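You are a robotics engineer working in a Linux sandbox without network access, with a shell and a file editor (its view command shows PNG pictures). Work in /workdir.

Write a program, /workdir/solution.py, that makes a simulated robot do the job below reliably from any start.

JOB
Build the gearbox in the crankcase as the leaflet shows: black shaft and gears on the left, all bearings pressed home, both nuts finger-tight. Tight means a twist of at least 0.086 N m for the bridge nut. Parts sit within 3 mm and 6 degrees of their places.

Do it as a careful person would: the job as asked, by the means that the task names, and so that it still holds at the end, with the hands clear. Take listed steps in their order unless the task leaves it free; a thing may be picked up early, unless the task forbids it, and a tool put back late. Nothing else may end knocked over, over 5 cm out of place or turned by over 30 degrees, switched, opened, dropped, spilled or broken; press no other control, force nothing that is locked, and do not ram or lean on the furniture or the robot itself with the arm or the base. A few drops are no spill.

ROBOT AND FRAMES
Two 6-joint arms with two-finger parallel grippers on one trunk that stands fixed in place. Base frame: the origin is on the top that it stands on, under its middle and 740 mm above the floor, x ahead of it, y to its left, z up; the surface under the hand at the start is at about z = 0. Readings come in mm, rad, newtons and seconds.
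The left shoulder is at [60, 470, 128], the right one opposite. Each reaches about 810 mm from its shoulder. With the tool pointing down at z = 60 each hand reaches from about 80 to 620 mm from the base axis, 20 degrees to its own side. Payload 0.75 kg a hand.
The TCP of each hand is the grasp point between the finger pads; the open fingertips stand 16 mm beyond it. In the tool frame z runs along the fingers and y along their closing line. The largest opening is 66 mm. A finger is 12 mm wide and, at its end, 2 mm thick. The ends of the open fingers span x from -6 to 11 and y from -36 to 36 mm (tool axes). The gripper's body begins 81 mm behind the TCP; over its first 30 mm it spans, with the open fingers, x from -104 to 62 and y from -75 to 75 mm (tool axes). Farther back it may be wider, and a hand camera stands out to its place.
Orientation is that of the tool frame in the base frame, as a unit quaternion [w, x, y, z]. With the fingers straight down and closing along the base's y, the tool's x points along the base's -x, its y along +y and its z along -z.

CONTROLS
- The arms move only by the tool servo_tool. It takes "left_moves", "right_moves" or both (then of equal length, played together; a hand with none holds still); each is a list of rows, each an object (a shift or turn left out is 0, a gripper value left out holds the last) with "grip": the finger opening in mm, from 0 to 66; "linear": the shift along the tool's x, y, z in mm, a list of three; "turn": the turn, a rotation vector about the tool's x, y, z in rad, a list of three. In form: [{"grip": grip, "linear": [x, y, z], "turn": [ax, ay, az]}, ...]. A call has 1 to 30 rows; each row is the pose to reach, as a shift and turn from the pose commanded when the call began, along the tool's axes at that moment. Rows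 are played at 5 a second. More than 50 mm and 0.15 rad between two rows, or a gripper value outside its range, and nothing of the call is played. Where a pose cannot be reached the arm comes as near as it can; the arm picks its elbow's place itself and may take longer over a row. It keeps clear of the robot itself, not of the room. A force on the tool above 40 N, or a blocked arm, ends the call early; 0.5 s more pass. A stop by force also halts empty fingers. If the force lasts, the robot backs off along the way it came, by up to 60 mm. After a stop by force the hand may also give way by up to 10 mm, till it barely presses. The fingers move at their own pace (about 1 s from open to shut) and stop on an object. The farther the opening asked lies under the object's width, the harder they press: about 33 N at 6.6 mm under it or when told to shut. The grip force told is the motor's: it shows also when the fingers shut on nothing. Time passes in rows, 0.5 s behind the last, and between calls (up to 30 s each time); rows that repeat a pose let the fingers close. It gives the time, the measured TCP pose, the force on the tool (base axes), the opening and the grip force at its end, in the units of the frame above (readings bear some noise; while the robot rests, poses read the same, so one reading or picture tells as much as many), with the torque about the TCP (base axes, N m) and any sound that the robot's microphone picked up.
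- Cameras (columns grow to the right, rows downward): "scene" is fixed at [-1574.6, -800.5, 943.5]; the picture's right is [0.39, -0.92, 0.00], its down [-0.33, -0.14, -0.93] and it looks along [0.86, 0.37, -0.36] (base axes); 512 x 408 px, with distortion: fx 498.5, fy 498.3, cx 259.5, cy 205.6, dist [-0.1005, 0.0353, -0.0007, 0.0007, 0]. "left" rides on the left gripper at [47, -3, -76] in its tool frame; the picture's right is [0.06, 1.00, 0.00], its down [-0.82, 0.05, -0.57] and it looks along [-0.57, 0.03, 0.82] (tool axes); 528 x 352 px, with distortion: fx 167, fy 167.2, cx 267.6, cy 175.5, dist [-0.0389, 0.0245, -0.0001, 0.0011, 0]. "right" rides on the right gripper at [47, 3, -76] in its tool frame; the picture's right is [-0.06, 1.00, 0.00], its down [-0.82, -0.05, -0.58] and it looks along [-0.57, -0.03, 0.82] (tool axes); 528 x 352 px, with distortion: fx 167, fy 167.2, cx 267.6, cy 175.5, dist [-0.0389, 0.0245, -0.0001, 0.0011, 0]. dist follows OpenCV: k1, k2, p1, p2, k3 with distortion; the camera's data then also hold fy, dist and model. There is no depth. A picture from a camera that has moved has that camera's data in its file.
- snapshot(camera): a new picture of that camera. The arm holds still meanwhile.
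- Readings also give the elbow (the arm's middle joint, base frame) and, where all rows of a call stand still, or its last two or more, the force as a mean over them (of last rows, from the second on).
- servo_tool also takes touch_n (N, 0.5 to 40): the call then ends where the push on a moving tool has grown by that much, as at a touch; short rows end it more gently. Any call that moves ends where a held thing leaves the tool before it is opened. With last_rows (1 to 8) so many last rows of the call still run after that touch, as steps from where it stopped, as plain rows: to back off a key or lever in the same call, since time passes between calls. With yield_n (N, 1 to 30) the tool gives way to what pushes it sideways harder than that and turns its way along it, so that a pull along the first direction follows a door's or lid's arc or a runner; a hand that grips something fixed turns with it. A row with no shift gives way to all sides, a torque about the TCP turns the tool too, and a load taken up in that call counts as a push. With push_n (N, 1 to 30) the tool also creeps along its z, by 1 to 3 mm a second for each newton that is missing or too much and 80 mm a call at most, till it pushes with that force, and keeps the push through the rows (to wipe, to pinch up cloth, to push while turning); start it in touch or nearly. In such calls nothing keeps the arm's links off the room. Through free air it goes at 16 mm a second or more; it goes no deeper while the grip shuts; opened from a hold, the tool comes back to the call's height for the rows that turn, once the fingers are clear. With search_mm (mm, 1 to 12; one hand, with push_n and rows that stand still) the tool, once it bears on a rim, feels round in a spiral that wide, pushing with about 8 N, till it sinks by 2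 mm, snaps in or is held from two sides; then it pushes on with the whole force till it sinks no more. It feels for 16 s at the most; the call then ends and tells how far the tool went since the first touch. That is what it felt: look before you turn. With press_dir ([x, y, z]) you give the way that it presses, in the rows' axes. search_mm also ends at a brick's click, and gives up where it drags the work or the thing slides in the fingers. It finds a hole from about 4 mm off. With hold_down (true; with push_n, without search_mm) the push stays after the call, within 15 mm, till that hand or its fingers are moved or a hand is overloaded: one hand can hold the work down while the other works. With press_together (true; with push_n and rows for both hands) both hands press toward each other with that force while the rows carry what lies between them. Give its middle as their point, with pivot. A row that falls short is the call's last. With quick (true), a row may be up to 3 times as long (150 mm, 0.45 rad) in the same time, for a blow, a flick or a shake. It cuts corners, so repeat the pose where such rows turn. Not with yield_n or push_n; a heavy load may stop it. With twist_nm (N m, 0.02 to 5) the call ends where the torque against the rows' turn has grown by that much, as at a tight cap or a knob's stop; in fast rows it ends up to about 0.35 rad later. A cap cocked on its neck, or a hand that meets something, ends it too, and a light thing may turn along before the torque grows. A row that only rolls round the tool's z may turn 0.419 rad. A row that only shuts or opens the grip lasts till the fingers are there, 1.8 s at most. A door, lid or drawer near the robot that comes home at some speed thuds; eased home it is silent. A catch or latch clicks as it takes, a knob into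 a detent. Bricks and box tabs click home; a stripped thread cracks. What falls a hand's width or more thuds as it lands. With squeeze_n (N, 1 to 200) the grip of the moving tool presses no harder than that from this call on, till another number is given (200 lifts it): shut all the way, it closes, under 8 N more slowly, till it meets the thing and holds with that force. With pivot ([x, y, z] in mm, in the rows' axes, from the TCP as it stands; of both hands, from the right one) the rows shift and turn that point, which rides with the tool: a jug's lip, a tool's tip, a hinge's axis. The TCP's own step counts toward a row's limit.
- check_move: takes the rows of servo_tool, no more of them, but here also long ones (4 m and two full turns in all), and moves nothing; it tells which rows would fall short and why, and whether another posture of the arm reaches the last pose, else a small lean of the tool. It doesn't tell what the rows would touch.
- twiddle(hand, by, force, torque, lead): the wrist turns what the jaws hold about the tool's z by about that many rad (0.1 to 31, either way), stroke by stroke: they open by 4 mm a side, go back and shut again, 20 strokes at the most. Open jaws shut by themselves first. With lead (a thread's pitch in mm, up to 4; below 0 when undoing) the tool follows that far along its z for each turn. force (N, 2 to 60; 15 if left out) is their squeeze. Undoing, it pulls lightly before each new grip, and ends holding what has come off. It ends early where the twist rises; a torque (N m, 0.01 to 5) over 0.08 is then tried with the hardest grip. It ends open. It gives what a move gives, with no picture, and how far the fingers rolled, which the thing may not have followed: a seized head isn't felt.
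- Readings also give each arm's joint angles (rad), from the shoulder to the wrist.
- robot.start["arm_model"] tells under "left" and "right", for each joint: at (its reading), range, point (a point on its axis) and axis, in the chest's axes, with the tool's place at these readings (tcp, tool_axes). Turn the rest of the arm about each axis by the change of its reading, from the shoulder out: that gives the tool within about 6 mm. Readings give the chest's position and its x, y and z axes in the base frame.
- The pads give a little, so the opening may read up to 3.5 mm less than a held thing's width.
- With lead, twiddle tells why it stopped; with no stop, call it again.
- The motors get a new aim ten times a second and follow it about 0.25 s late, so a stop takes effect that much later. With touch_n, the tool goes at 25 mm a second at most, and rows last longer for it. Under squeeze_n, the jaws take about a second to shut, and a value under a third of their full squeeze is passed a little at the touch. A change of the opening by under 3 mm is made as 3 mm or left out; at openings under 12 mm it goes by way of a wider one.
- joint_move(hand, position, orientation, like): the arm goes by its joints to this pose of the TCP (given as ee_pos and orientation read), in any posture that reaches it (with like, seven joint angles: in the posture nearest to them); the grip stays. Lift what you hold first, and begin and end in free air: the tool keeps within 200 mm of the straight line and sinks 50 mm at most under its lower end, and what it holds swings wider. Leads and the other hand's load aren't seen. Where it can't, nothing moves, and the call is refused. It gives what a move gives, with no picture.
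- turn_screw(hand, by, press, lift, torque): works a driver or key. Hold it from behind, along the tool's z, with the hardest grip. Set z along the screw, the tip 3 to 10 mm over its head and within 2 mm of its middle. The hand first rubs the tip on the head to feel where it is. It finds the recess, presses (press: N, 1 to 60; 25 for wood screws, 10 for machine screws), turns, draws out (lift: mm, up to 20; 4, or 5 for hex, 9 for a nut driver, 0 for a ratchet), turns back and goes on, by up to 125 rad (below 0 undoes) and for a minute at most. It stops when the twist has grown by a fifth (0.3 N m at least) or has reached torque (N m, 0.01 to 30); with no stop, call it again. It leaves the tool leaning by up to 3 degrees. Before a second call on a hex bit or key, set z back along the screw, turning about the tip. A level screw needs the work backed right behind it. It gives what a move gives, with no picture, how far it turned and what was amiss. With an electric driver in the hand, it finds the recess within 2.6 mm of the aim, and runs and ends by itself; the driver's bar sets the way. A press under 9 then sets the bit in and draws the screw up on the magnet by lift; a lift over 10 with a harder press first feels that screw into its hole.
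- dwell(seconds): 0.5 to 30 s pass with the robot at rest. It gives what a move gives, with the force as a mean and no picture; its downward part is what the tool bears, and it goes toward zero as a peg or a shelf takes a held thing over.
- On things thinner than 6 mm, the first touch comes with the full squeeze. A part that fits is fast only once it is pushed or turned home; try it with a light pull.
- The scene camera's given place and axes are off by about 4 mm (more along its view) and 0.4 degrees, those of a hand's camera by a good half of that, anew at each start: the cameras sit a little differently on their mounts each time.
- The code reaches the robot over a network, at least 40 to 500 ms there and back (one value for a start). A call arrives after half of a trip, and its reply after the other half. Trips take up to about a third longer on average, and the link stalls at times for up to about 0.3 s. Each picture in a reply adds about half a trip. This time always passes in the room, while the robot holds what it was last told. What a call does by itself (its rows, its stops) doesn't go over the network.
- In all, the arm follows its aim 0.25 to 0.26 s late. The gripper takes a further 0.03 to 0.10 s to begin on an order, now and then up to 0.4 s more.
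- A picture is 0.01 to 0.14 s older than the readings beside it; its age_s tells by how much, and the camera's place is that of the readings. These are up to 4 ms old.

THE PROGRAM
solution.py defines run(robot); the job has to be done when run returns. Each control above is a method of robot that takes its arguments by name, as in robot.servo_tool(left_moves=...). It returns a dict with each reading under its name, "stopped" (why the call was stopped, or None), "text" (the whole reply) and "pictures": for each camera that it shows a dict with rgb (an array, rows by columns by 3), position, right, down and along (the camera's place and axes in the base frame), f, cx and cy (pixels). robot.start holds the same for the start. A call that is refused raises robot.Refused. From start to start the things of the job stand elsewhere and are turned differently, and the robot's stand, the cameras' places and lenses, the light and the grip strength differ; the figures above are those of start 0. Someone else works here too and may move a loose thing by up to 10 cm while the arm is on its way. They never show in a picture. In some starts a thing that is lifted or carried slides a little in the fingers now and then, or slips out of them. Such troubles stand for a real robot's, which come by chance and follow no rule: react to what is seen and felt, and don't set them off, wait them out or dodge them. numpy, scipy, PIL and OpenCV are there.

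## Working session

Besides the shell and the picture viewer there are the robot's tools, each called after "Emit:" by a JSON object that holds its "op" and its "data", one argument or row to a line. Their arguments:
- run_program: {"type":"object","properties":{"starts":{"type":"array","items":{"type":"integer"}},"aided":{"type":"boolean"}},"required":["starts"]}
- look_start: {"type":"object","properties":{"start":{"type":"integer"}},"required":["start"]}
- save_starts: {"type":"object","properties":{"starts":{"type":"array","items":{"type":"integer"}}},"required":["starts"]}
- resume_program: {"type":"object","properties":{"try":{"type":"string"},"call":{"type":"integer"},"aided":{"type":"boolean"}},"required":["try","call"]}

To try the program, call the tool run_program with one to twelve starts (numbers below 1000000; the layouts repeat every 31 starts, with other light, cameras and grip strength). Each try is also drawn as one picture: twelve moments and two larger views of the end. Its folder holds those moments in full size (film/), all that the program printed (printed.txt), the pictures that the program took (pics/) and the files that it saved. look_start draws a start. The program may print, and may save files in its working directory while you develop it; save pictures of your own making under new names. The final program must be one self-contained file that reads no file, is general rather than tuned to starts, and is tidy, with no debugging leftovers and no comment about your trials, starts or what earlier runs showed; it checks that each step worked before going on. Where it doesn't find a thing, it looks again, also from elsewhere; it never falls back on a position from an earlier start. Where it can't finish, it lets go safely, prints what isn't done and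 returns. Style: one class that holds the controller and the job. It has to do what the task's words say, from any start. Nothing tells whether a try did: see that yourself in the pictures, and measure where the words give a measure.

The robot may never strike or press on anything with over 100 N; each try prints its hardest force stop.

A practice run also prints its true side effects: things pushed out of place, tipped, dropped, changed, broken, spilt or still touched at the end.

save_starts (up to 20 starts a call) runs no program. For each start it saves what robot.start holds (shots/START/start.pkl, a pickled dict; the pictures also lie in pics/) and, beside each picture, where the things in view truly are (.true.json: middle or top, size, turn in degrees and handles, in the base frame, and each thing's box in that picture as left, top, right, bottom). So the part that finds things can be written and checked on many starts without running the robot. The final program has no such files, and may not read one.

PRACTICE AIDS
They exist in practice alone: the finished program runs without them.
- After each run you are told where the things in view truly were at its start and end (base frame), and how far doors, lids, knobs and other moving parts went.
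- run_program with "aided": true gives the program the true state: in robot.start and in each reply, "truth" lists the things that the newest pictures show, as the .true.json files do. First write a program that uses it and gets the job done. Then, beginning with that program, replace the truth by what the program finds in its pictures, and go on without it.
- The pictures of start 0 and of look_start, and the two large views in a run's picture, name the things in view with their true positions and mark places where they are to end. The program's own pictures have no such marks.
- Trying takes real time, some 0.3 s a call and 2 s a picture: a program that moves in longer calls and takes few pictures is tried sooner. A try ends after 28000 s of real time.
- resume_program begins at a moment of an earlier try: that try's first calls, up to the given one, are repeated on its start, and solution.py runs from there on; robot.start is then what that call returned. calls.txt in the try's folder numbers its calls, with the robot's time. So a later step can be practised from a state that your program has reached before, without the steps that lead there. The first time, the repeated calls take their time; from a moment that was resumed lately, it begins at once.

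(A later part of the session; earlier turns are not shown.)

```bash
cd /workdir; cat src/30_vision.py
```

```text
def camera_of(picture):
    return pose(picture["position"], square([picture["right"], picture["down"], picture["along"]]))


def distort(lens, points):
    k1, k2, p1, p2, k3 = lens.distortion
    x, y = points[..., 0], points[..., 1]
    r = x * x + y * y
    gain = 1 + r * (k1 + r * (k2 + r * k3))
    return np.stack([x * gain + 2 * p1 * x * y + p2 * (r + 2 * x * x),
                     y * gain + p1 * (r + 2 * y * y) + 2 * p2 * x * y], -1)


def project(view, points):
    local = carry(invert(view.camera), points)
    flat = np.clip(local[..., :2] / np.maximum(local[..., 2:], 1e-3), -2.5, 2.5)
    return distort(view.lens, flat) * view.lens.focal + view.lens.centre


def sample(view, image, points, outside=0.0):
    pixels = project(view, points).astype(np.float32)
    return cv2.remap(image, pixels[..., 0], pixels[..., 1], cv2.INTER_CUBIC, borderValue=(outside,) * 3)


def in_sight(view, points):
    """Whether these points fall in the picture and clear of the fingers."""
    pixels = np.rint(project(view, points)).astype(int)
    rows, columns = view.clear.shape
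    return view.clear[pixels[..., 1].clip(0, rows - 1), pixels[..., 0].clip(0, columns - 1)]


def rays_to(view, points):
    return unit(carry(invert(view.camera), points))


def on_plane(camera, rays, frame):
    """Where the camera's rays meet the frame's xy plane, in that frame."""
    local = invert(frame) @ camera
    rays = rays @ local[:3, :3].T
    return local[:3, 3] - rays * (local[2, 3] / rays[..., 2:])


def radii(half, step):
    return np.linalg.norm(grid((0, 0, 0), half, step), axis=2)


def correlate(image, kernel):
    return cv2.filter2D(image, -1, kernel.astype(np.float32), borderType=cv2.BORDER_CONSTANT)


def peaks(score, points, floor, apart):
    """The score's local maxima over the floor, best first, as (score, point) to a fraction of a cell."""
    found = []
    is_peak = (score == ndimage.maximum_filter(score, apart)) & (score > floor)
    for i, j in np.argwhere(is_peak[1:-1, 1:-1]) + 1:
        point = points[i, j].copy()
        for di, dj in ((1, 0), (0, 1)):
            before, here, after = score[i - di, j - dj], score[i, j], score[i + di, j + dj]
            point += (points[i + di, j + dj] - points[i, j]) * (after - before) / (4 * here - 2 * before - 2 * after + 1e-6)
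        found.append((float(score[i, j]), point))
    return sorted(found, key=lambda entry: -entry[0])


def channel(view, axis):
    return view.rgb @ np.float32(axis)


def log_colours(rgb):
    logs = np.log(rgb + 20)
    return np.dstack([logs.mean(2), logs[..., 0] - logs[..., 1], logs[..., 2] - logs[..., 1]])


def against_bench(rgb):
    """The picture's colours less those of the green bench around each pixel."""
    colours = log_colours(rgb)
    smooth = cv2.GaussianBlur(colours, (0, 0), 1.5)
    green = (smooth[..., 1] < -.08) & (smooth[..., 2] < -.04) & (smooth[..., 2] > -.45) & (smooth[..., 0] > 4.1)
    typical = np.median(colours[green], 0) if green.sum() > 300 else np.float32([4.9, -.14, -.15])
    bench = (np.abs(smooth - typical) < (.5, .06, .06)).all(2).astype(np.float32)[..., None]
    weight = cv2.GaussianBlur(bench, (0, 0), 20)[..., None]
    return colours - (cv2.GaussianBlur(colours * bench, (0, 0), 20) + .02 * typical) / (weight + .02)


def likeness(colours, pattern, window):
    """At each cell: the cosine between the colours under the window and the pattern, and their ratio."""
    colours, pattern = colours * COLOUR_WEIGHT, pattern * COLOUR_WEIGHT * window[..., None]
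    common = sum(correlate(np.ascontiguousarray(colours[..., k]), pattern[..., k]) for k in range(3))
    power = np.maximum(correlate((colours ** 2).sum(2), window), 1e-3)
    own = (pattern ** 2).sum()
    return common / np.sqrt(power * own), common / own


def tinted(view, tint):
    return ((view.colours > tint[0]) & (view.colours < tint[1])).all(2).astype(np.float32)


def seen_from_above(view, points):
    return in_sight(view, points) & (unit(points - view.camera[:3, 3])[..., 2] < -.6)


def rings_in(view, names, centre, half, step=1.4):
    """The ringed parts that lie flat within a square, as (name, score, frame)."""
    points = grid(np.add(centre, 9 * Z), half + 36, step)
    colours, usable = sample(view, view.colours, points), seen_from_above(view, points)
    found = []
    for name in names:
        kind = PARTS[name]
        distance = radii(kind.radius + 2, step)
        pattern = np.full(distance.shape + (3,), SHADE, np.float32)
        for radius, colour in kind.bands[::-1]:
            pattern[distance < radius] = colour
        window = distance < kind.radius + 2
        score, strength = likeness(colours, cv2.GaussianBlur(pattern, (0, 0), 1.1 / step), window)
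        whole = correlate(usable.astype(np.float32), window / window.sum()) > .9
        for value, point in peaks(score * whole * (strength > .5), points, .76, 9):
            top = pose(np.add(centre, Z * kind.height))
            point = carry(top, on_plane(view.camera, rays_to(view, point), top))
            found.append((name, value, resting(kind, np.r_[point[:2], centre[2]])))
    kept = []
    for name, value, frame in sorted(found, key=lambda entry: -entry[1] - .002 * PARTS[entry[0]].radius):
        if all(np.linalg.norm(frame[:2, 3] - other[:2, 3]) > .8 * (PARTS[name].radius + PARTS[rival].radius)
               for rival, _, other in kept):
            kept.append((name, value, frame))
    return kept


def merit(view, points):
    """How well a view shows these points."""
    sight = points - view.camera[:3, 3]
    distance = np.linalg.norm(sight, axis=-1)
    return in_sight(view, points) * np.maximum(-sight[..., 2] / distance - .5, 0) * (250 / distance) ** 2


def fuse(views, tint, points):
    """The share of the views in which these points have that tint; NaN where fewer than two show them."""
    total, weight, count = np.zeros((3,) + points.shape[:-1], np.float32)
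    for view in views:
        near = np.ix_(*map(np.unique, np.nonzero(np.abs(points - view.camera[:3, 3]).max(2) < 380)))
        if points[near].size:
            worth = merit(view, points[near])
            total[near] += worth * sample(view, tinted(view, tint), points[near])
            weight[near] += worth
            count[near] += worth > 0
    return np.where(count > 1, total / (weight + 1e-9), np.nan)


def cross_section(kind, frame, points):
    """The points' distances from a part; under zero within it."""
    if not kind.length:
        return gaps_to(points, solids_of(kind, frame))
    sides = ConvexHull(carry(frame, kind.face[:, :3])[:, :2]).equations
    return (points[..., :2] @ sides[:, :2].T + sides[:, 2]).max(-1)


def shapes_in(views, kind, tilt, points):
    """Where on a grid a part that rests at that tilt fills a patch of its tint, as (score, frame)."""
    yaws = np.arange(0, 3.1 if kind.length else 6.2 if tilt else .1, np.pi / 24)
    stances = [resting(kind, 0 * Z, yaw, tilt) for yaw in yaws]
    rise, size = 2 * middle(kind, stances[0])[2], np.hypot(kind.length / 2 + kind.radius, kind.height / 2) + 8
    levels = np.linspace(0, rise, 1 + 2 * max(1, int(rise / 14)))[1::2]
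    slices, found = np.array([fuse(views, kind.tint, points + Z * level) for level in levels]), []
    surely, maybe = np.nan_to_num(slices), np.nan_to_num(slices, nan=1)
    for stance in stances:
        cuts = cross_section(kind, stance, np.array([grid(Z * level, size, MAP_STEP) for level in levels]))
        inside, around = (cuts < 0) & (radii(size, MAP_STEP) >= (0 if tilt else kind.bore)), (cuts > 2.5) & (cuts < 7)
        score = sum(map(correlate, surely, inside / inside.sum())) - sum(map(correlate, maybe, around / around.sum()))
        if score.max() > .4:
            found += [(value, shifted(stance, point)) for value, point in peaks(score, points, .4, 13)]
    return found


def edges(view, image, points, normals, span):
    """For each point: how far along its normal the image rises most steeply, and how steeply."""
    steps = np.arange(-span, span + .1, .25)
    values = sample(view, image, points[:, None] + normals[:, None] * steps[:, None])
    slopes = ndimage.gaussian_filter1d(values, 1.3, axis=1, order=1, mode="nearest") * 4
    rows, best = np.arange(len(points)), slopes[:, 1:-1].argmax(1) + 1
    before, here, after = slopes[rows, best - 1], slopes[rows, best], slopes[rows, best + 1]
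    offsets = steps[best] + .25 * (after - before) / np.maximum(4 * here - 2 * before - 2 * after, 1e-6)
    sound = (here >= before) & (here >= after) & in_sight(view, points)
    return np.where(sound, offsets, 0), np.where(sound, here, 0)


def ring_rays(view, ring, frame, span=1.75, count=32):
    """Rays to the middle line of a coloured ring that lies about in the frame's xy plane."""
    axis, inner, outer = ring
    image, spokes = channel(view, axis), circle(count) @ frame[:3, :3].T
    inside, rise = edges(view, image, frame[:3, 3] + spokes * inner, spokes, span)
    outside, fall = edges(view, image, frame[:3, 3] + spokes * outer, -spokes, span)
    contrast = np.minimum(rise, fall)
    good = (contrast > max(3, .35 * np.percentile(contrast, 80))) & (np.abs(inside + outside) < 1.5)
    middle = (inner + inside + outer - outside) / 2
    return rays_to(view, frame[:3, 3] + spokes * middle[:, None])[good]


def robust(errors, scale):
    return 1 / np.sqrt(1 + (errors / scale) ** 2)


def plane_slopes(camera, points, normals, up=Z):
    """How points seen on a plane move along their normals when the camera shifts and turns."""
    sight = points - camera[:3, 3]
    along = normals - up * ((normals * sight).sum(1) / (sight @ up))[:, None]
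    return np.c_[along, np.cross(sight, along)]


def fit_ring(view, ring, frame, restraint, spans=(2.5, 1.5, 1.5)):
    """The pose of a ring near the frame, and the share of it that shows there."""
    radius, start, change = (ring[1] + ring[2]) / 2, frame, np.zeros(6)
    for span in spans:
        rays = ring_rays(view, ring, frame, span)
        if len(rays) < 12:
            return frame, 0.0
        for _ in range(4):
            seen = on_plane(view.camera, rays, frame)
            errors = np.linalg.norm(seen, axis=1) - radius
            along = plane_slopes(invert(frame) @ view.camera, seen, unit(seen))[:, :3]
            weights = robust(errors, .4) / .2
            slopes = np.r_[np.c_[along, np.cross(seen, along)] * weights[:, None], restraint]
            change += np.linalg.lstsq(slopes, np.r_[errors * weights, -restraint @ change], rcond=None)[0]
            frame = start @ pose(change[:3], turn(change[3:]))
    return frame, (np.abs(errors) < .45).sum() / 26


def meets(kind, eye, points):
    """Whether the lines of sight from the eye through these points meet a turned part (all in its frame)."""
    rays, hit = points - eye, np.zeros(points.shape[:-1], bool)
    nearest = -(rays[..., :2] @ eye[:2]) / (rays[..., :2] ** 2).sum(-1)
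    for radius, top, bottom in sections(kind):
        ends = np.sort([(-depth - eye[2]) / (rays[..., 2] + 1e-9) for depth in (top, bottom)], 0)
        hit |= np.linalg.norm(eye[:2] + rays[..., :2] * np.clip(nearest, *ends)[..., None], axis=-1) < radius
    return hit


def turned_outline(kind, eye):
    """Points on a turned part's outline as the eye sees it, and their outward normals (all in its frame)."""
    marks, bearing = [], np.arctan2(eye[1], eye[0])
    for radius, top, bottom in sections(kind):
        opened = np.arccos(min(1, radius / np.hypot(*eye[:2])))
        for side in (turn(Z * (bearing + opened))[:, 0], turn(Z * (bearing - opened))[:, 0]):
            marks += [np.r_[side * radius - Z * depth, side] for depth in np.arange(top + 1.5, bottom - 1, 2.5)]
        spokes = circle(int(3 * radius))
        for depth, way in ((top, Z), (bottom, -Z)):
            rim = spokes * radius - Z * depth
            across = unit(np.cross(np.cross(Z, spokes), rim - eye))
            marks += list(np.c_[rim, across * np.sign((across * (spokes + way)).sum(1))[:, None]])
    marks = np.array(marks)
    return marks[~meets(kind, eye, marks[:, :3] + .3 * marks[:, 3:]) & ~meets(kind, eye, marks[:, :3] + 2 * marks[:, 3:])]


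def bore_outline(kind, eye):
    """The same for what shows through its bore."""
    spokes, depths = np.tile(circle(24), (2, 1)), np.repeat([.4, kind.height - .4], 24)
    rim = spokes * kind.bore - Z * depths[:, None]
    rays = rim - .3 * spokes - eye
    other_end = eye + rays * ((depths - kind.height - eye[2]) / rays[:, 2])[:, None]
    return np.c_[rim, unit(np.cross(np.cross(Z, spokes), rays))][np.linalg.norm(other_end[:, :2], axis=1) < kind.bore]


def plate_outline(kind, eye):
    """The same for a plate: the foot of the walls that face the eye, and the top of the others."""
    normals = kind.face[:, 3:]
    points = kind.face[:, :3] - Z * kind.wall * (((eye - kind.face[:, :3]) * normals).sum(1) > 0)[:, None]
    return np.c_[points, unit(np.cross(np.cross(Z, normals), points - eye))]


def outline(view, kind, frame):
    eye = carry(invert(frame), view.camera[:3, 3])
    marks = turned_outline(kind, eye) if kind.face is None else plate_outline(kind, eye)
    if kind.bore:
        marks = np.r_[marks, bore_outline(kind, eye)]
    return carry(frame, marks[:, :3]), marks[:, 3:] @ frame[:3, :3].T


def colour_edges(view, points, normals, span):
    """For each point: how far along its normal the colour changes most, and how much."""
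    steps = np.arange(-span - .5, span + .6, .25)
    line = points[:, None] + normals[:, None] * steps[:, None]
    colours = log_colours(sample(view, view.rgb, line).clip(0)) * EDGE_WEIGHT
    slopes = np.linalg.norm(ndimage.gaussian_filter1d(colours, 2, axis=1, order=1, mode="nearest"), axis=2) * 4
    best = (slopes * (1 - .3 * (steps / span) ** 2)).argmax(1).clip(1, len(steps) - 2)
    before, here, after = (slopes[np.arange(len(points)), best + k] for k in (-1, 0, 1))
    offsets = steps[best] + np.clip(.25 * (after - before) / np.maximum(4 * here - 2 * before - 2 * after, 1e-6), -.3, .3)
    return offsets, here * (np.abs(offsets) < span)


def fit_outline(view, kind, frame, restraint, spans=(4, 2.5, 1.5, 1.5)):
    """The pose near the frame at which a part's outline lies on the picture's edges, and the share that does."""
    start, change = frame, np.zeros(6)
    for span in spans:
        points, normals = outline(view, kind, frame)
        shown = in_sight(view, points)
        if shown.sum() < 12:
            return frame, 0.0
        offsets, strength = colour_edges(view, points[shown], normals[shown], span)
        points, normals = carry(invert(frame), points[shown]), normals[shown] @ frame[:3, :3]
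        slopes, step = np.c_[normals, np.cross(points, normals)], np.zeros(6)
        for _ in range(5):
            misses = offsets - slopes @ step
            weights = np.clip(strength / .08 - .2, 0, 1) * robust(misses, span / 4) ** 2 / .5
            step += np.linalg.lstsq(np.r_[slopes * weights[:, None], restraint],
                                    np.r_[misses * weights, -restraint @ (change + step)], rcond=None)[0]
        change += step
        frame = start @ pose(change[:3], turn(change[3:]))
    return frame, np.mean((np.abs(misses) < .7) & (strength > .03))


def measure(view, kind, frames, spread, axes=np.eye(3)):
    """The pose of a part that is about in one of these frames, or None, and how well it fits.

    spread is the doubt in the frames, along and about the axes."""
    if kind is PARTS["sprocket"]:
        frames = [frame @ pose(axes=turn(Z * quarter * np.pi / 26)) for frame in frames for quarter in (0, 1, -1, 2)]
    best = (None, .45)
    for frame in frames:
        restraint = np.kron(np.eye(2), axes.T @ frame[:3, :3]) / np.array(spread)[:, None]
        facing = unit(carry(invert(frame), view.camera[:3, 3]))[2] > .45
        if kind.ring and facing:
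            fit = fit_ring(view, kind.ring, frame, restraint)
        else:
            fit = fit_outline(view, kind, frame, restraint)
        best = max(best, fit, key=lambda entry: entry[1])
    return best


def dark_dots(view, centre, half, floor=.78):
    """Bolt holes: dark dots on a light ground, on the level of the centre."""
    points, distance = grid(centre, half + 7, .6), radii(6, .6)
    grey = sample(view, channel(view, LIGHT), points)
    window = distance < 6
    dot = cv2.GaussianBlur((distance > 2.6).astype(np.float32), (0, 0), 1.2)
    dot = (dot - dot[window].mean()) * window
    mean = correlate(grey, window / window.sum())
    spread = np.sqrt(np.maximum(correlate(grey * grey, window) - mean ** 2 * window.sum(), 1))
    common = correlate(grey, dot)
    score = common / spread / np.linalg.norm(dot) * (common / (dot ** 2).sum() > .3 * mean + 10)
    inside = (np.abs(points - centre).max(2) < half + .7) & in_sight(view, points)
    return [point for _, point in peaks(score * inside, points, floor, 13)]


def refine_camera(view, rays, points, spread):
    """The camera's pose that puts the rays on the points, within spread of its present one; the misses."""
    change, level = np.zeros(6), pose(Z * points[0, 2])
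    for _ in range(8):
        camera = nudged(view.camera, change)
        seen = carry(level, on_plane(camera, rays, level))
        misses = np.linalg.norm(seen - points, axis=1)
        weights = np.tile(robust(misses, max(.4, 2 * np.median(misses))) / .2, 2)
        slopes = np.vstack([plane_slopes(camera, seen, np.tile(axis, (len(seen), 1))) for axis in (X, Y)])
        errors = (points - seen)[:, :2].T.ravel()
        change += np.linalg.lstsq(np.r_[slopes * weights[:, None], np.diag(1 / np.array(spread))],
                                  np.r_[errors * weights, -change / spread], rcond=None)[0]
    return nudged(view.camera, change), misses


def match_bolt_holes(view, centre, half):
    """Finds the crankcase's pattern of holes unaided: its rough frame and {hole number: ray}, or None."""
    dots = np.array(dark_dots(view, np.r_[centre[:2], RIM_Z], half)[:40]).reshape(-1, 3)
    seen, model = dots[:, :2] @ (1, 1j), BOLT_HOLES @ (1, 1j)
    guesses = []
    for a, b in zip(*np.triu_indices(len(model), 1)):
        scales = (seen[None] - seen[:, None]) / (model[b] - model[a])
        for i, j in np.argwhere((np.abs(np.log(np.abs(scales) + 1e-9)) < .25) & (np.abs(np.angle(scales)) < .8)):
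            gaps = np.abs((model - model[a])[:, None] * scales[i, j] + seen[i] - seen)
            guesses.append((np.exp(-(gaps.min(1) / 9) ** 2).sum(), gaps))
    for _, gaps in sorted(guesses, key=lambda guess: -guess[0])[:8]:
        holes = np.flatnonzero(gaps.min(1) < 14)
        if len(holes) < 5:
            continue
        matches = gaps.argmin(1)[holes]
        scale, origin = np.polyfit(model[holes], seen[matches], 1)
        case = pose((origin.real, origin.imag, 0), turn(Z * np.angle(scale)))
        rays = rays_to(view, dots[matches])
        _, misses = refine_camera(view, rays, bolt_holes(case)[holes], [40] * 3 + [.15] * 3)
        if (misses < .8).sum() >= 5:
            return case, {hole: ray for hole, ray, miss in zip(holes, rays, misses) if miss < .8}
    return None


def bolt_holes(case):
    return carry(case, np.c_[BOLT_HOLES, np.full(len(BOLT_HOLES), RIM_Z)])


def track_bolt_holes(view, case, reach):
    """{hole number: ray} for the holes that show within reach of where they should."""
    rays = {}
    for number, hole in enumerate(bolt_holes(case)):
        sight = hole - view.camera[:3, 3]
        if unit(sight)[2] < -.5 and np.linalg.norm(sight) < 380 and in_sight(view, hole):
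            dots = dark_dots(view, hole, reach)
            if dots:
                rays[number] = rays_to(view, dots[0])
    return rays


def clear_of_fingers(view):
    mask = np.ones(view.rgb.shape[:2], np.uint8)
    tool = view.camera @ invert(true_mount(view.arm))
    for corners in fingers(view.width):
        for section in (corners[:8], corners[4:12], corners[8:]):
            hull = cv2.convexHull(project(view, carry(tool, section)).astype(np.float32))
            cv2.fillConvexPoly(mask, np.rint(hull).astype(np.int32), 0)
    mask[[0, -1]] = mask[:, [0, -1]] = 0
    return cv2.erode(mask, np.ones((5, 5), np.uint8)) > 0


class Failure(Exception):
    """A step that did not work."""
```

```bash
cd /workdir; cat src/40_motion.py src/45_routes.py src/50_survey.py src/52_finding.py
```

```text
class Gearbox:
    """The controller of the two arms, and the job."""

    def __init__(self, robot):
        self.robot = robot
        self.arms = [self.new_arm(side) for side in ("left", "right")]
        self.case, self.snapped = None, False
        self.things, self.fitted, self.sightings, self.last_seen = [], [], [], {}
        self.far_bench, self.walls = np.zeros(FAR_BENCH.shape[:2]), []
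        self.note(robot.start)
        for arm in self.arms:
            arm.command = arm.angles.copy()
            arm.mount = invert(chain(arm, arm.angles)[0]) @ camera_of(robot.start["pictures"][arm.side])

    # Moving.

    def new_arm(self, side):
        model, chest = self.robot.start["arm_model"][side], np.round(self.robot.start["chest position"])
        points = np.array(model["point"])[JOINTS] + chest
        return Record(side=side, sign=1 if side == "left" else -1, axes=unit(np.array(model["axis"])[JOINTS]),
                      points=points, zero=np.array(model["at"])[JOINTS], limits=np.array(model["range"])[JOINTS],
                      tool=pose(model["tcp"] + chest, square(model["tool_axes"])), shoulder=points[1],
                      calibration=np.zeros(len(CALIBRATION_SPREAD)), held=None, load=None, way=None, parked=False,
                      tip=TIP * Z, ways=np.zeros(6), steps=0, fix=pose())

    def note(self, reply):
        """Takes over a reply's readings; the tool's pose gives steadier angles than the joints' own."""
        for arm in self.arms:
            w, x, y, z = reply[arm.side + "_orientation"]
            tool = pose(reply[arm.side + "_ee_pos"], Rotation.from_quat([x, y, z, w]).as_matrix())
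            angles = np.array(reply[arm.side + "_joint angles"])[JOINTS]
            solved = solve_chain(arm, tool, angles)
            arm.angles = angles if solved is None else solved
            arm.width = reply[arm.side + "_gripper_width"]
            arm.force = np.array(reply[arm.side + "_wrist_force"])

    def call(self, control, **arguments):
        self.reply = getattr(self.robot, control)(**arguments)
        self.note(self.reply)
        self.snapped |= "snap" in self.reply["text"]
        return self.reply["stopped"]

    def play(self, arm, waypoints, grip=None, rest=1, stride=45.0, **options):
        """Commands the arm through these joint angles; gives the reason if it was stopped."""
        path, arm.steps = [arm.command], 0
        for goal in waypoints:
            path += list(np.linspace(path[-1], goal, rows_between(arm, path[-1], goal, stride) + 1)[1:])
        path = path[1:] or path
        for first in range(0, len(path), 20):
            chunk = path[first:first + 20] + [path[-1]] * (rest if first + 20 >= len(path) else 0)
            origin = invert(chain(arm, arm.command)[0])
            steps = [origin @ chain(arm, angles)[0] for angles in chunk]
            rows = [{"linear": step[:3, 3].tolist(), "turn": turn_vector(step[:3, :3]).tolist()} for step in steps]
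            if grip is not None:
                rows = [dict(row, grip=float(grip)) for row in rows]
            stopped = self.call("servo_tool", **{arm.side + "_moves": rows}, **options)
            arm.command = arm.angles.copy() if stopped else chunk[-1]
            if arm.load and arm.width < 5:
                thing = self.unload(arm)
                self.forget(thing)
                raise Failure(f"the {thing.name} slipped out of the fingers")
            if stopped:
                return stopped
        return None

    def reach(self, arm, goal):
        angles = joint_angles(arm, goal, 15)
        if angles is None:
            raise Failure(f"the {arm.side} arm is at the end of its reach")
        return angles

    def shift(self, arm, goal, force=(0, 0, 0), via=(), **options):
        """Moves to the goal, each joint being commanded past it by its friction and by what the force takes."""
        angles, start = self.reach(arm, goal), via[-1] if len(via) else arm.angles
        tool, axes, points = chain(arm, angles)
        load = twists(axes, points, tool[:3, 3])[:3].T @ force / STIFFNESS
        ahead = angles + load - start
        lead = np.sign(ahead) * DEAD_BAND * (np.abs(ahead) > STILL)
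        return self.play(arm, [*via, start + lead, angles + load + lead], **options)

    def steer(self, arm, goal, via=(), **options):
        """A move in free air, after which the way that each joint went tells where its command lies."""
        start = via[-1] if len(via) else arm.angles
        stopped = self.shift(arm, goal, via=via, **options)
        if not stopped and np.linalg.norm(arm.force * (.5, .5, 1)) > CONTACT:
            return "blocked"
        if not stopped:
            arm.ways = np.sign(arm.angles - start) * (np.abs(arm.angles - start) > 2 * STILL)
            arm.command = arm.angles + np.where(arm.ways, arm.ways * DEAD_BAND,
                                                np.clip(arm.command - arm.angles, -DEAD_BAND, DEAD_BAND))
        return stopped

    def lower(self, arm, goal, *heights, **options):
        """Comes down to these heights over the goal, step by step, and gives how far it is off the last.

        The joints keep their ways, so that their slack stays the same and the scatter of the steps averages out.
        Waist and shoulder would lose a small turn in their friction; the other joints make up for them."""
        for height in heights:
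            stop, start, steps = shifted(goal, Z * height), arm.angles, min(arm.steps + 1, 4)
            angles, shoulder = self.reach(arm, stop), self.reach(arm, goal)[1] - start[1]
            still = np.zeros(6, bool)
            still[0] = abs(angles[0] - start[0]) < (1.5 if steps == 1 else 4) * DEAD_BAND[0]
            still[1] = shoulder > -3 * DEAD_BAND[1] and (angles[1] < start[1] if arm.ways[1] > 0 else shoulder < DEAD_BAND[1])
            tool, axes, points = chain(arm, angles + arm.calibration[5:11])
            slopes = twists(axes, points, carry(tool, arm.tip)) * np.array([1, 1, 1, 20, 20, 20])[:, None]
            angles[~still] += np.linalg.lstsq(slopes[:, ~still], slopes @ ((angles - start) * still), rcond=None)[0]
            ways = np.where(np.abs(angles - start) > REVERSAL, np.sign(angles - start), arm.ways)
            ways[1] = 1 if shoulder > -3 * DEAD_BAND[1] else -1
            arm.ways = np.where(still, arm.ways, ways)
            held = np.r_[(arm.command[0] + start[0]) / 2, arm.command[1:]]
            self.play(arm, [np.where(still, held, angles + ways * DEAD_BAND)], **{"stride": 10, **options})
            going = ((arm.angles - start) * ways > 2 * STILL) & ~still
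            slack = arm.command - arm.angles
            error = ways * going * DEAD_BAND - slack
            arm.command = np.where(going | (DEAD_BAND < DEAD_BAND[0]), arm.command + error / np.r_[1, [steps] * 5],
                                   arm.angles + np.clip(slack, -DEAD_BAND, DEAD_BAND))
            arm.steps = steps
        return carry(self.tool(arm), arm.tip) - carry(stop, arm.tip)

    # Keeping clear.

    def fixtures(self, hollow=False):
        """The solids that stay where they are; hollow leaves out the crankcase's body."""
        found = [solid(pose(600 * Z), 50, 600)] + self.walls
        for arm in self.arms:
            foot = arm.shoulder * (1, 1, 0)
            found += [solid(pose(foot + 75 * Z), 115, 75), solid(pose(foot + 190 * Z), 85, 190)]
        if self.case is not None:
            for side in (STUD_Y, -STUD_Y):
                found += [solid(self.case @ pose((0, side, top)), radius, top) for radius, top in ((10, PILLAR_Z), (4, STUD_Z))]
            if not hollow:
                found += [solid(self.case @ pose((-4, 0, RIM_Z)), 20, RIM_Z, 85, 175),
                          solid(self.case @ pose((106, 44, RIM_Z)), 20, RIM_Z, 78, 96),
                          solid(self.case @ pose((0, 0, 12)), 2, 12, 146, 226)]
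        return found

    def solids(self, skip=None, hollow=False):
        """All that stands on the bench, as far as it is known."""
        found = self.fixtures(hollow)
        for thing in self.things + self.fitted:
            if thing is not skip and not any(thing is arm.load for arm in self.arms):
                found += solids_of(PARTS[thing.name], thing.frame)
        return np.array(found)

    def shape(self, arm, width):
        """Balls that fill the hand and its load, in the tool's frame."""
        if arm.load is None:
            return hand_balls(width)
        return np.r_[hand_balls(width), carry_balls(arm.held, balls_of(PARTS[arm.load.name]))]

    def raised(self, arm, angles, height):
        """The joint angles with the hand and its load over that height, drawn in if need be."""
        tool = true_tool(arm, angles)
        balls = carry_balls(tool, self.shape(arm, arm.width))
        rise = max(0, height - (balls[:, 2] - balls[:, 3]).min())
        inward = unit((arm.shoulder - tool[:3, 3]) * (1, 1, 0))
        for drawn in range(0, 200, 20):
            found = joint_angles(arm, shifted(tool, Z * rise + inward * drawn))
            if found is not None:
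                return found
        return angles

    def home(self, arm):
        return tool_pose(arm.shoulder * (1, 1, 0) + (270, -40 * arm.sign, 265), 0)

    def travel(self, arm, goal, grip=None, room=-np.inf):
        """Goes to a pose by the lowest route that keeps clear of everything, if it has that room; tells whether it did."""
        angles = joint_angles(arm, goal)
        if angles is None:
            return False
        solids, shape = np.r_[self.solids(), [solid(pose(), 3000, 100)]], self.shape(arm, max(arm.width, grip or 0))

        def gap(posture):
            return clearance(arm_balls(arm, posture, shape), solids)

        def spare(via):
            """How far the route keeps off, beyond the margin; next to its ends the margin is less."""
            stops = [arm.angles, *via, angles]
            path = np.vstack([np.linspace(a, b, 2 + rows_between(arm, a, b, 18)) for a, b in zip(stops, stops[1:])])
            return min(gap(posture) for posture in path) - min(MARGIN, gap(stops[0]) - 2, gap(angles) - 2)

        if gap(angles) < room:
            return False
        for other in self.arms:
            if other is not arm and not other.parked:
                self.park(other)
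        routes = [[]]
        for height in ROUTE_HEIGHTS:
            up, over = self.raised(arm, arm.angles, height), self.raised(arm, angles, height)
            routes += [[up], [over], [up, over]]
        routes.append([up, joint_angles(arm, self.home(arm)), over])
        via = next((route for route in routes if spare(route) > 0), None)
        arm.parked = False
        stops = [stop for stop in (max(routes, key=spare) if via is None else via) for _ in range(2)]
        return not self.steer(arm, goal, via=stops, rest=3, grip=grip)

    def park(self, arm):
        arm.parked = True
        self.travel(arm, self.home(arm))
        arm.parked = True

    # Looking and calibrating.

    def look(self, arm):
        """A new picture of the arm's camera, with where that camera truly is."""
        picture = self.robot.snapshot(camera=arm.side)["pictures"][arm.side]
        angles = solve_chain(arm, camera_of(picture) @ invert(arm.mount), arm.angles)
        if angles is not None:
            arm.angles = angles
        lens = Record(focal=np.array([picture["f"], picture["fy"]]), centre=np.array([picture["cx"], picture["cy"]]),
                      distortion=picture["dist"])
        rgb = np.asarray(picture["rgb"], np.float32)
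        view = Record(arm=arm, angles=arm.angles, width=arm.width, camera=true_camera(arm, arm.angles)[0], lens=lens, rgb=rgb,
                      colours=against_bench(rgb))
        view.clear = clear_of_fingers(view)
        return view

    def look_from(self, arm, position, yaw, lean=0.0, roll=0.0):
        goal = tool_pose(position, yaw, lean) @ pose(axes=turn(X * roll))
        return self.look(arm) if self.travel(arm, goal) else None

    def record(self, view, marks, rays):
        """Keeps rays to bolt holes (by number) or parts for the calibration, and fits it anew."""
        if marks:
            self.sightings.append(Record(arm=view.arm, angles=view.angles, marks=marks, rays=np.array(rays)))
            self.calibrate()
            view.camera = true_camera(view.arm, view.angles)[0]

    def calibrate(self):
        """Fits both arms' errors and the places of the crankcase and the parts to all the sightings."""
        size = len(CALIBRATION_SPREAD)
        parts = {id(mark): mark for seen in self.sightings for mark in seen.marks if isinstance(mark, Record)}
        columns = {key: 2 * size + 3 + 2 * index for index, key in enumerate(parts)}
        spread = np.r_[CALIBRATION_SPREAD, CALIBRATION_SPREAD, np.full(3 + 2 * len(parts), 1e3)]
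        for scale in (8, 2, .8, .8):
            normal, pull = np.diag(spread ** -2), np.zeros(len(spread))
            pull[:2 * size] = -np.concatenate([arm.calibration for arm in self.arms]) / spread[:2 * size] ** 2
            holes = bolt_holes(self.case)
            for seen in self.sightings:
                camera, slopes = true_camera(seen.arm, seen.angles)
                points = np.array([mark.frame[:3, 3] if id(mark) in parts else holes[mark] for mark in seen.marks])
                rays = seen.rays @ camera[:3, :3].T
                hits = camera[:3, 3] + rays * ((points[:, 2] - camera[2, 3]) / rays[:, 2])[:, None]
                doubt = np.linalg.norm(hits - camera[:3, 3], axis=1) / -rays[:, 2] / 900 + .15
                weights = robust(np.linalg.norm(points - hits, axis=1), scale * doubt / .4) / doubt
                for axis in (0, 1):
                    rows, first = np.zeros((len(points), len(spread))), 0 if seen.arm is self.arms[0] else size
                    rows[:, first:first + size] = plane_slopes(camera, hits, np.eye(3)[[axis] * len(hits)]) @ slopes
                    for row, mark, point in zip(rows, seen.marks, points):
                        if id(mark) in parts:
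                            row[columns[id(mark)] + axis] = -1
                        else:
                            row[2 * size + axis] = -1
                            row[2 * size + 2] = -np.cross(Z, point - self.case[:3, 3])[axis]
                    rows *= weights[:, None]
                    normal += rows.T @ rows
                    pull += rows.T @ ((points - hits)[:, axis] * weights)
            change = np.linalg.solve(normal, pull)
            for index, arm in enumerate(self.arms):
                arm.calibration = arm.calibration + change[index * size:(index + 1) * size]
            x, y, yaw = change[2 * size:2 * size + 3]
            self.case = nudged(self.case, np.array([x, y, 0, 0, 0, yaw]))
            for key, part in parts.items():
                part.frame = shifted(part.frame, np.r_[change[columns[key]:columns[key] + 2], 0])

    def sight_case(self, view):
        """Records the bolt holes that show in the view; gives their number."""
        if self.case is not None and sum(seen.arm is view.arm for seen in self.sightings) >= 3:
            rays = track_bolt_holes(view, self.case, 8)
        else:
            centre = np.r_[CASE_AHEAD, view.camera[1, 3], 0] if self.case is None else self.case[:3, 3]
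            match = match_bolt_holes(view, centre, 230)
            if match is None:
                return 0
            rays = match[1]
            if self.case is None:
                self.case = match[0]
        self.record(view, list(rays), list(rays.values()))
        return len(rays)

    def sight_rings(self, view):
        """Lists the ringed parts that show in the view, and records them."""
        found = self.list_rings(view, RINGED)
        self.record(view, [thing for thing, _ in found], [rays_to(view, frame[:3, 3]) for _, frame in found])

    def find_case(self, arm):
        """Scans along the bench till the crankcase's holes show."""
        first = (200, 110, 20) if self.case is None else (max(0, self.case[1, 3] * arm.sign + 90),)
        for side in (*first, 160, 60, -20, 250):
            for ahead, yaw, lean in ((290, -1.3, .2), (240, -.6, .25), (330, -2.1, .15)):
                view = self.look_from(arm, (ahead, arm.sign * side, 175), arm.sign * yaw, lean + max(0, 70 - side) / 250)
                if view and self.sight_case(view):
                    return True
        return False

    def survey(self, arm):
        """Views of the crankcase and of the arm's half of the bench, with the wrist turned all ways."""
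        if not self.find_case(arm):
            raise Failure("the crankcase was not found")
        middle = max(self.case[1, 3] * arm.sign, 10)
        stands = [(290, middle + 70, -1.5, .1, 0), (330, middle + 60, -2.6, 0, -.15), (260, middle + 40, -.6, .15, .1),
                  (250, middle + 20, .4, 0, .15), (330, middle + 110, -1.9, .3, -.1), (220, middle + 100, -1.0, -.1, -.15),
                  (200, 130, -2.9, .1, 0), (190, 260, -2.6, .1, .1), (290, 280, -.9, -.1, 0), (390, 260, .5, .1, -.1),
                  (420, 330, -.4, .2, .1), (400, 420, 1.5, 0, -.1), (440, 520, .2, .15, 0), (320, 440, 2.4, .15, .1),
                  (250, 590, 2.3, .1, 0), (300, 400, -1.7, .1, -.1), (220, 310, 2.8, .1, 0)]
        views = []
        for ahead, side, yaw, lean, roll in stands:
            view = self.look_from(arm, (ahead, arm.sign * side, 170), arm.sign * yaw, lean, arm.sign * roll)
            if view:
                self.sight_case(view)
                self.sight_rings(view)
                views.append(view)
        return views

    # Finding the parts.

    def sight_bench(self, view):
        """Puts up walls where the far side of the bench is hidden, as by the leaflet."""
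        seen = in_sight(view, FAR_BENCH) & (np.linalg.norm(FAR_BENCH - view.camera[:3, 3], axis=2) < 500)
        self.far_bench += seen * (sample(view, tinted(view, BENCH_TINT), FAR_BENCH) - .4)
        hidden = ndimage.binary_opening(self.far_bench <= 0, np.ones((5, 9)))
        self.walls = []
        for first in range(0, hidden.shape[1], 4):
            rows = np.flatnonzero(hidden[:, first:first + 4].any(1))
            if len(rows):
                foot = pose(FAR_BENCH[rows[0], first:first + 4].mean(0), turn(Y * LEAFLET_LEAN))
                self.walls.append(solid(foot @ pose((25, 0, 310)), 5, 310, 55, 45))

    def confirm(self, view, name, frame):
        """A loose part's pose, put right by its edges, or None; and how well it fits."""
        return measure(view, PARTS[name], [frame], FLAT if frame[2, 2] > .9999 else ASKEW)

    def vacant(self, name, frame):
        """Whether a part could be in this place, which nothing else takes up."""
        return gaps_to(middle(PARTS[name], frame)[None], self.solids())[0] > 0

    def list_rings(self, view, names):
        """Enters those of these ringed parts that show in the view into the list; gives each with its pose as seen."""
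        found = []
        for name, _, guess in rings_in(view, names, view.camera[:3, 3] * (1, 1, 0), min(300, 1.2 * view.camera[2, 3])):
            frame, _ = self.confirm(view, name, guess)
            if frame is not None:
                alike = [thing for thing in self.loose(name) if np.linalg.norm(thing.frame[:3, 3] - frame[:3, 3]) < 25]
                if not alike and self.vacant(name, frame):
                    alike = [Record(name=name, frame=frame)]
                    self.things += alike
                found += [(thing, frame) for thing in alike[:1]]
        return found

    def guesses(self, views, name, points):
        """Lists of (score, frame) for a part, the likelier ways for it to stand first."""
        kind = PARTS[name]
        if "shaft" in name:
            frames = [resting(kind, carry(board.frame, (x, 0, 0)) * (1, 1, 0) + BOARD_FOOT * Z)
                      for board in self.loose("board") for x in (-BOARD_HOLE, BOARD_HOLE)]
            axis = -Z * np.linspace(10, 60, 6)[None, :, None]
            yield [(np.nan_to_num(fuse(views, kind.tint, carry(frame, axis))).mean() - .35, frame) for frame in frames]
        yield shapes_in(views, kind, 0, points)
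        if "shaft" in name:
            yield [shape for raised in (0, .25) for shape in shapes_in(views, kind, side_tilt(kind) - raised, points)]

    def list_shapes(self, views, name, points):
        """Enters the missing parts of that name into the list, if their silhouettes show on a grid of the bench."""
        for shapes in self.guesses(views, name, points):
            fits = []
            for score, frame in [shape for shape in sorted(shapes, key=lambda shape: -shape[0]) if self.vacant(name, shape[1])][:5]:
                clearest = sorted(views, key=lambda view: -merit(view, middle(PARTS[name], frame)))[:3]
                fitted, share = max((self.confirm(view, name, frame) for view in clearest), key=lambda fit: fit[1])
                fits.append((score + share, frame if fitted is None else fitted))
                DEBUG.append((name, score, share, frame))
            for score, frame in sorted(fits, key=lambda fit: -fit[0]):
                if score > 1.1 and self.missing(name) and self.vacant(name, frame):
                    self.things.append(Record(name=name, frame=frame))
            if not self.missing(name):
                break

    def loose(self, name):
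        return [thing for thing in self.things if thing.name == name]

    def missing(self, name):
        return PARTS[name].count > sum(thing.name == name for thing in self.things + self.fitted)

    def forget(self, thing):
        self.things = [other for other in self.things if other is not thing]
        self.last_seen[thing.name] = middle(PARTS[thing.name], thing.frame) * (1, 1, 0)

    def look_at(self, point, swing=0.0):
        """A view from over a point of the bench, from the side that swing chooses; None where no arm gets there."""
        for arm in sorted(self.arms, key=lambda arm: np.linalg.norm(point - arm.shoulder)):
            x, y, _ = point - arm.shoulder
            for lean, more in ((0, 0), (.3, 0), (0, 1), (0, -1), (.6, 0)):
                goal = tool_pose(point, np.arctan2(y, x) + swing + more, lean) @ pose(-Z * 155 / np.cos(lean))
                if self.travel(arm, goal, grip=OPEN, room=10):
                    return self.look(arm)
        return None

    def search(self, name):
        """Looks for the missing parts of that name, first where one was last; tells whether all were found."""
        near, views = self.last_seen.get(name, self.case[:3, 3]), []
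        points = [point for point in grid((320, 0, 0), 680, 170).reshape(-1, 3) if 100 < point[0] < 600]
        for point in [near] + sorted(points, key=lambda point: np.linalg.norm(point - near)):
            for swing in (.8, -.8):
                view = self.missing(name) and self.look_at(point, swing)
                if view:
                    views.append(view)
                    self.sight_bench(view)
                    if PARTS[name].ring:
                        self.list_rings(view, [name])
                    else:
                        self.list_shapes(views[-6:], name, grid(point, 260, MAP_STEP))
        return not self.missing(name)

    def explore(self):
        """Calibrates the arms and lists what lies on the bench."""
        views = [view for arm in self.arms for view in self.survey(arm)]
        for view in views:
            view.camera = true_camera(view.arm, view.angles)[0]
            self.sight_bench(view)
        bench = grid((350, 0, 0), 760, MAP_STEP)
        for name in SHAPED:
            self.list_shapes(views, name, bench[np.abs(bench[:, 0, 0] - 350) < 330])
```

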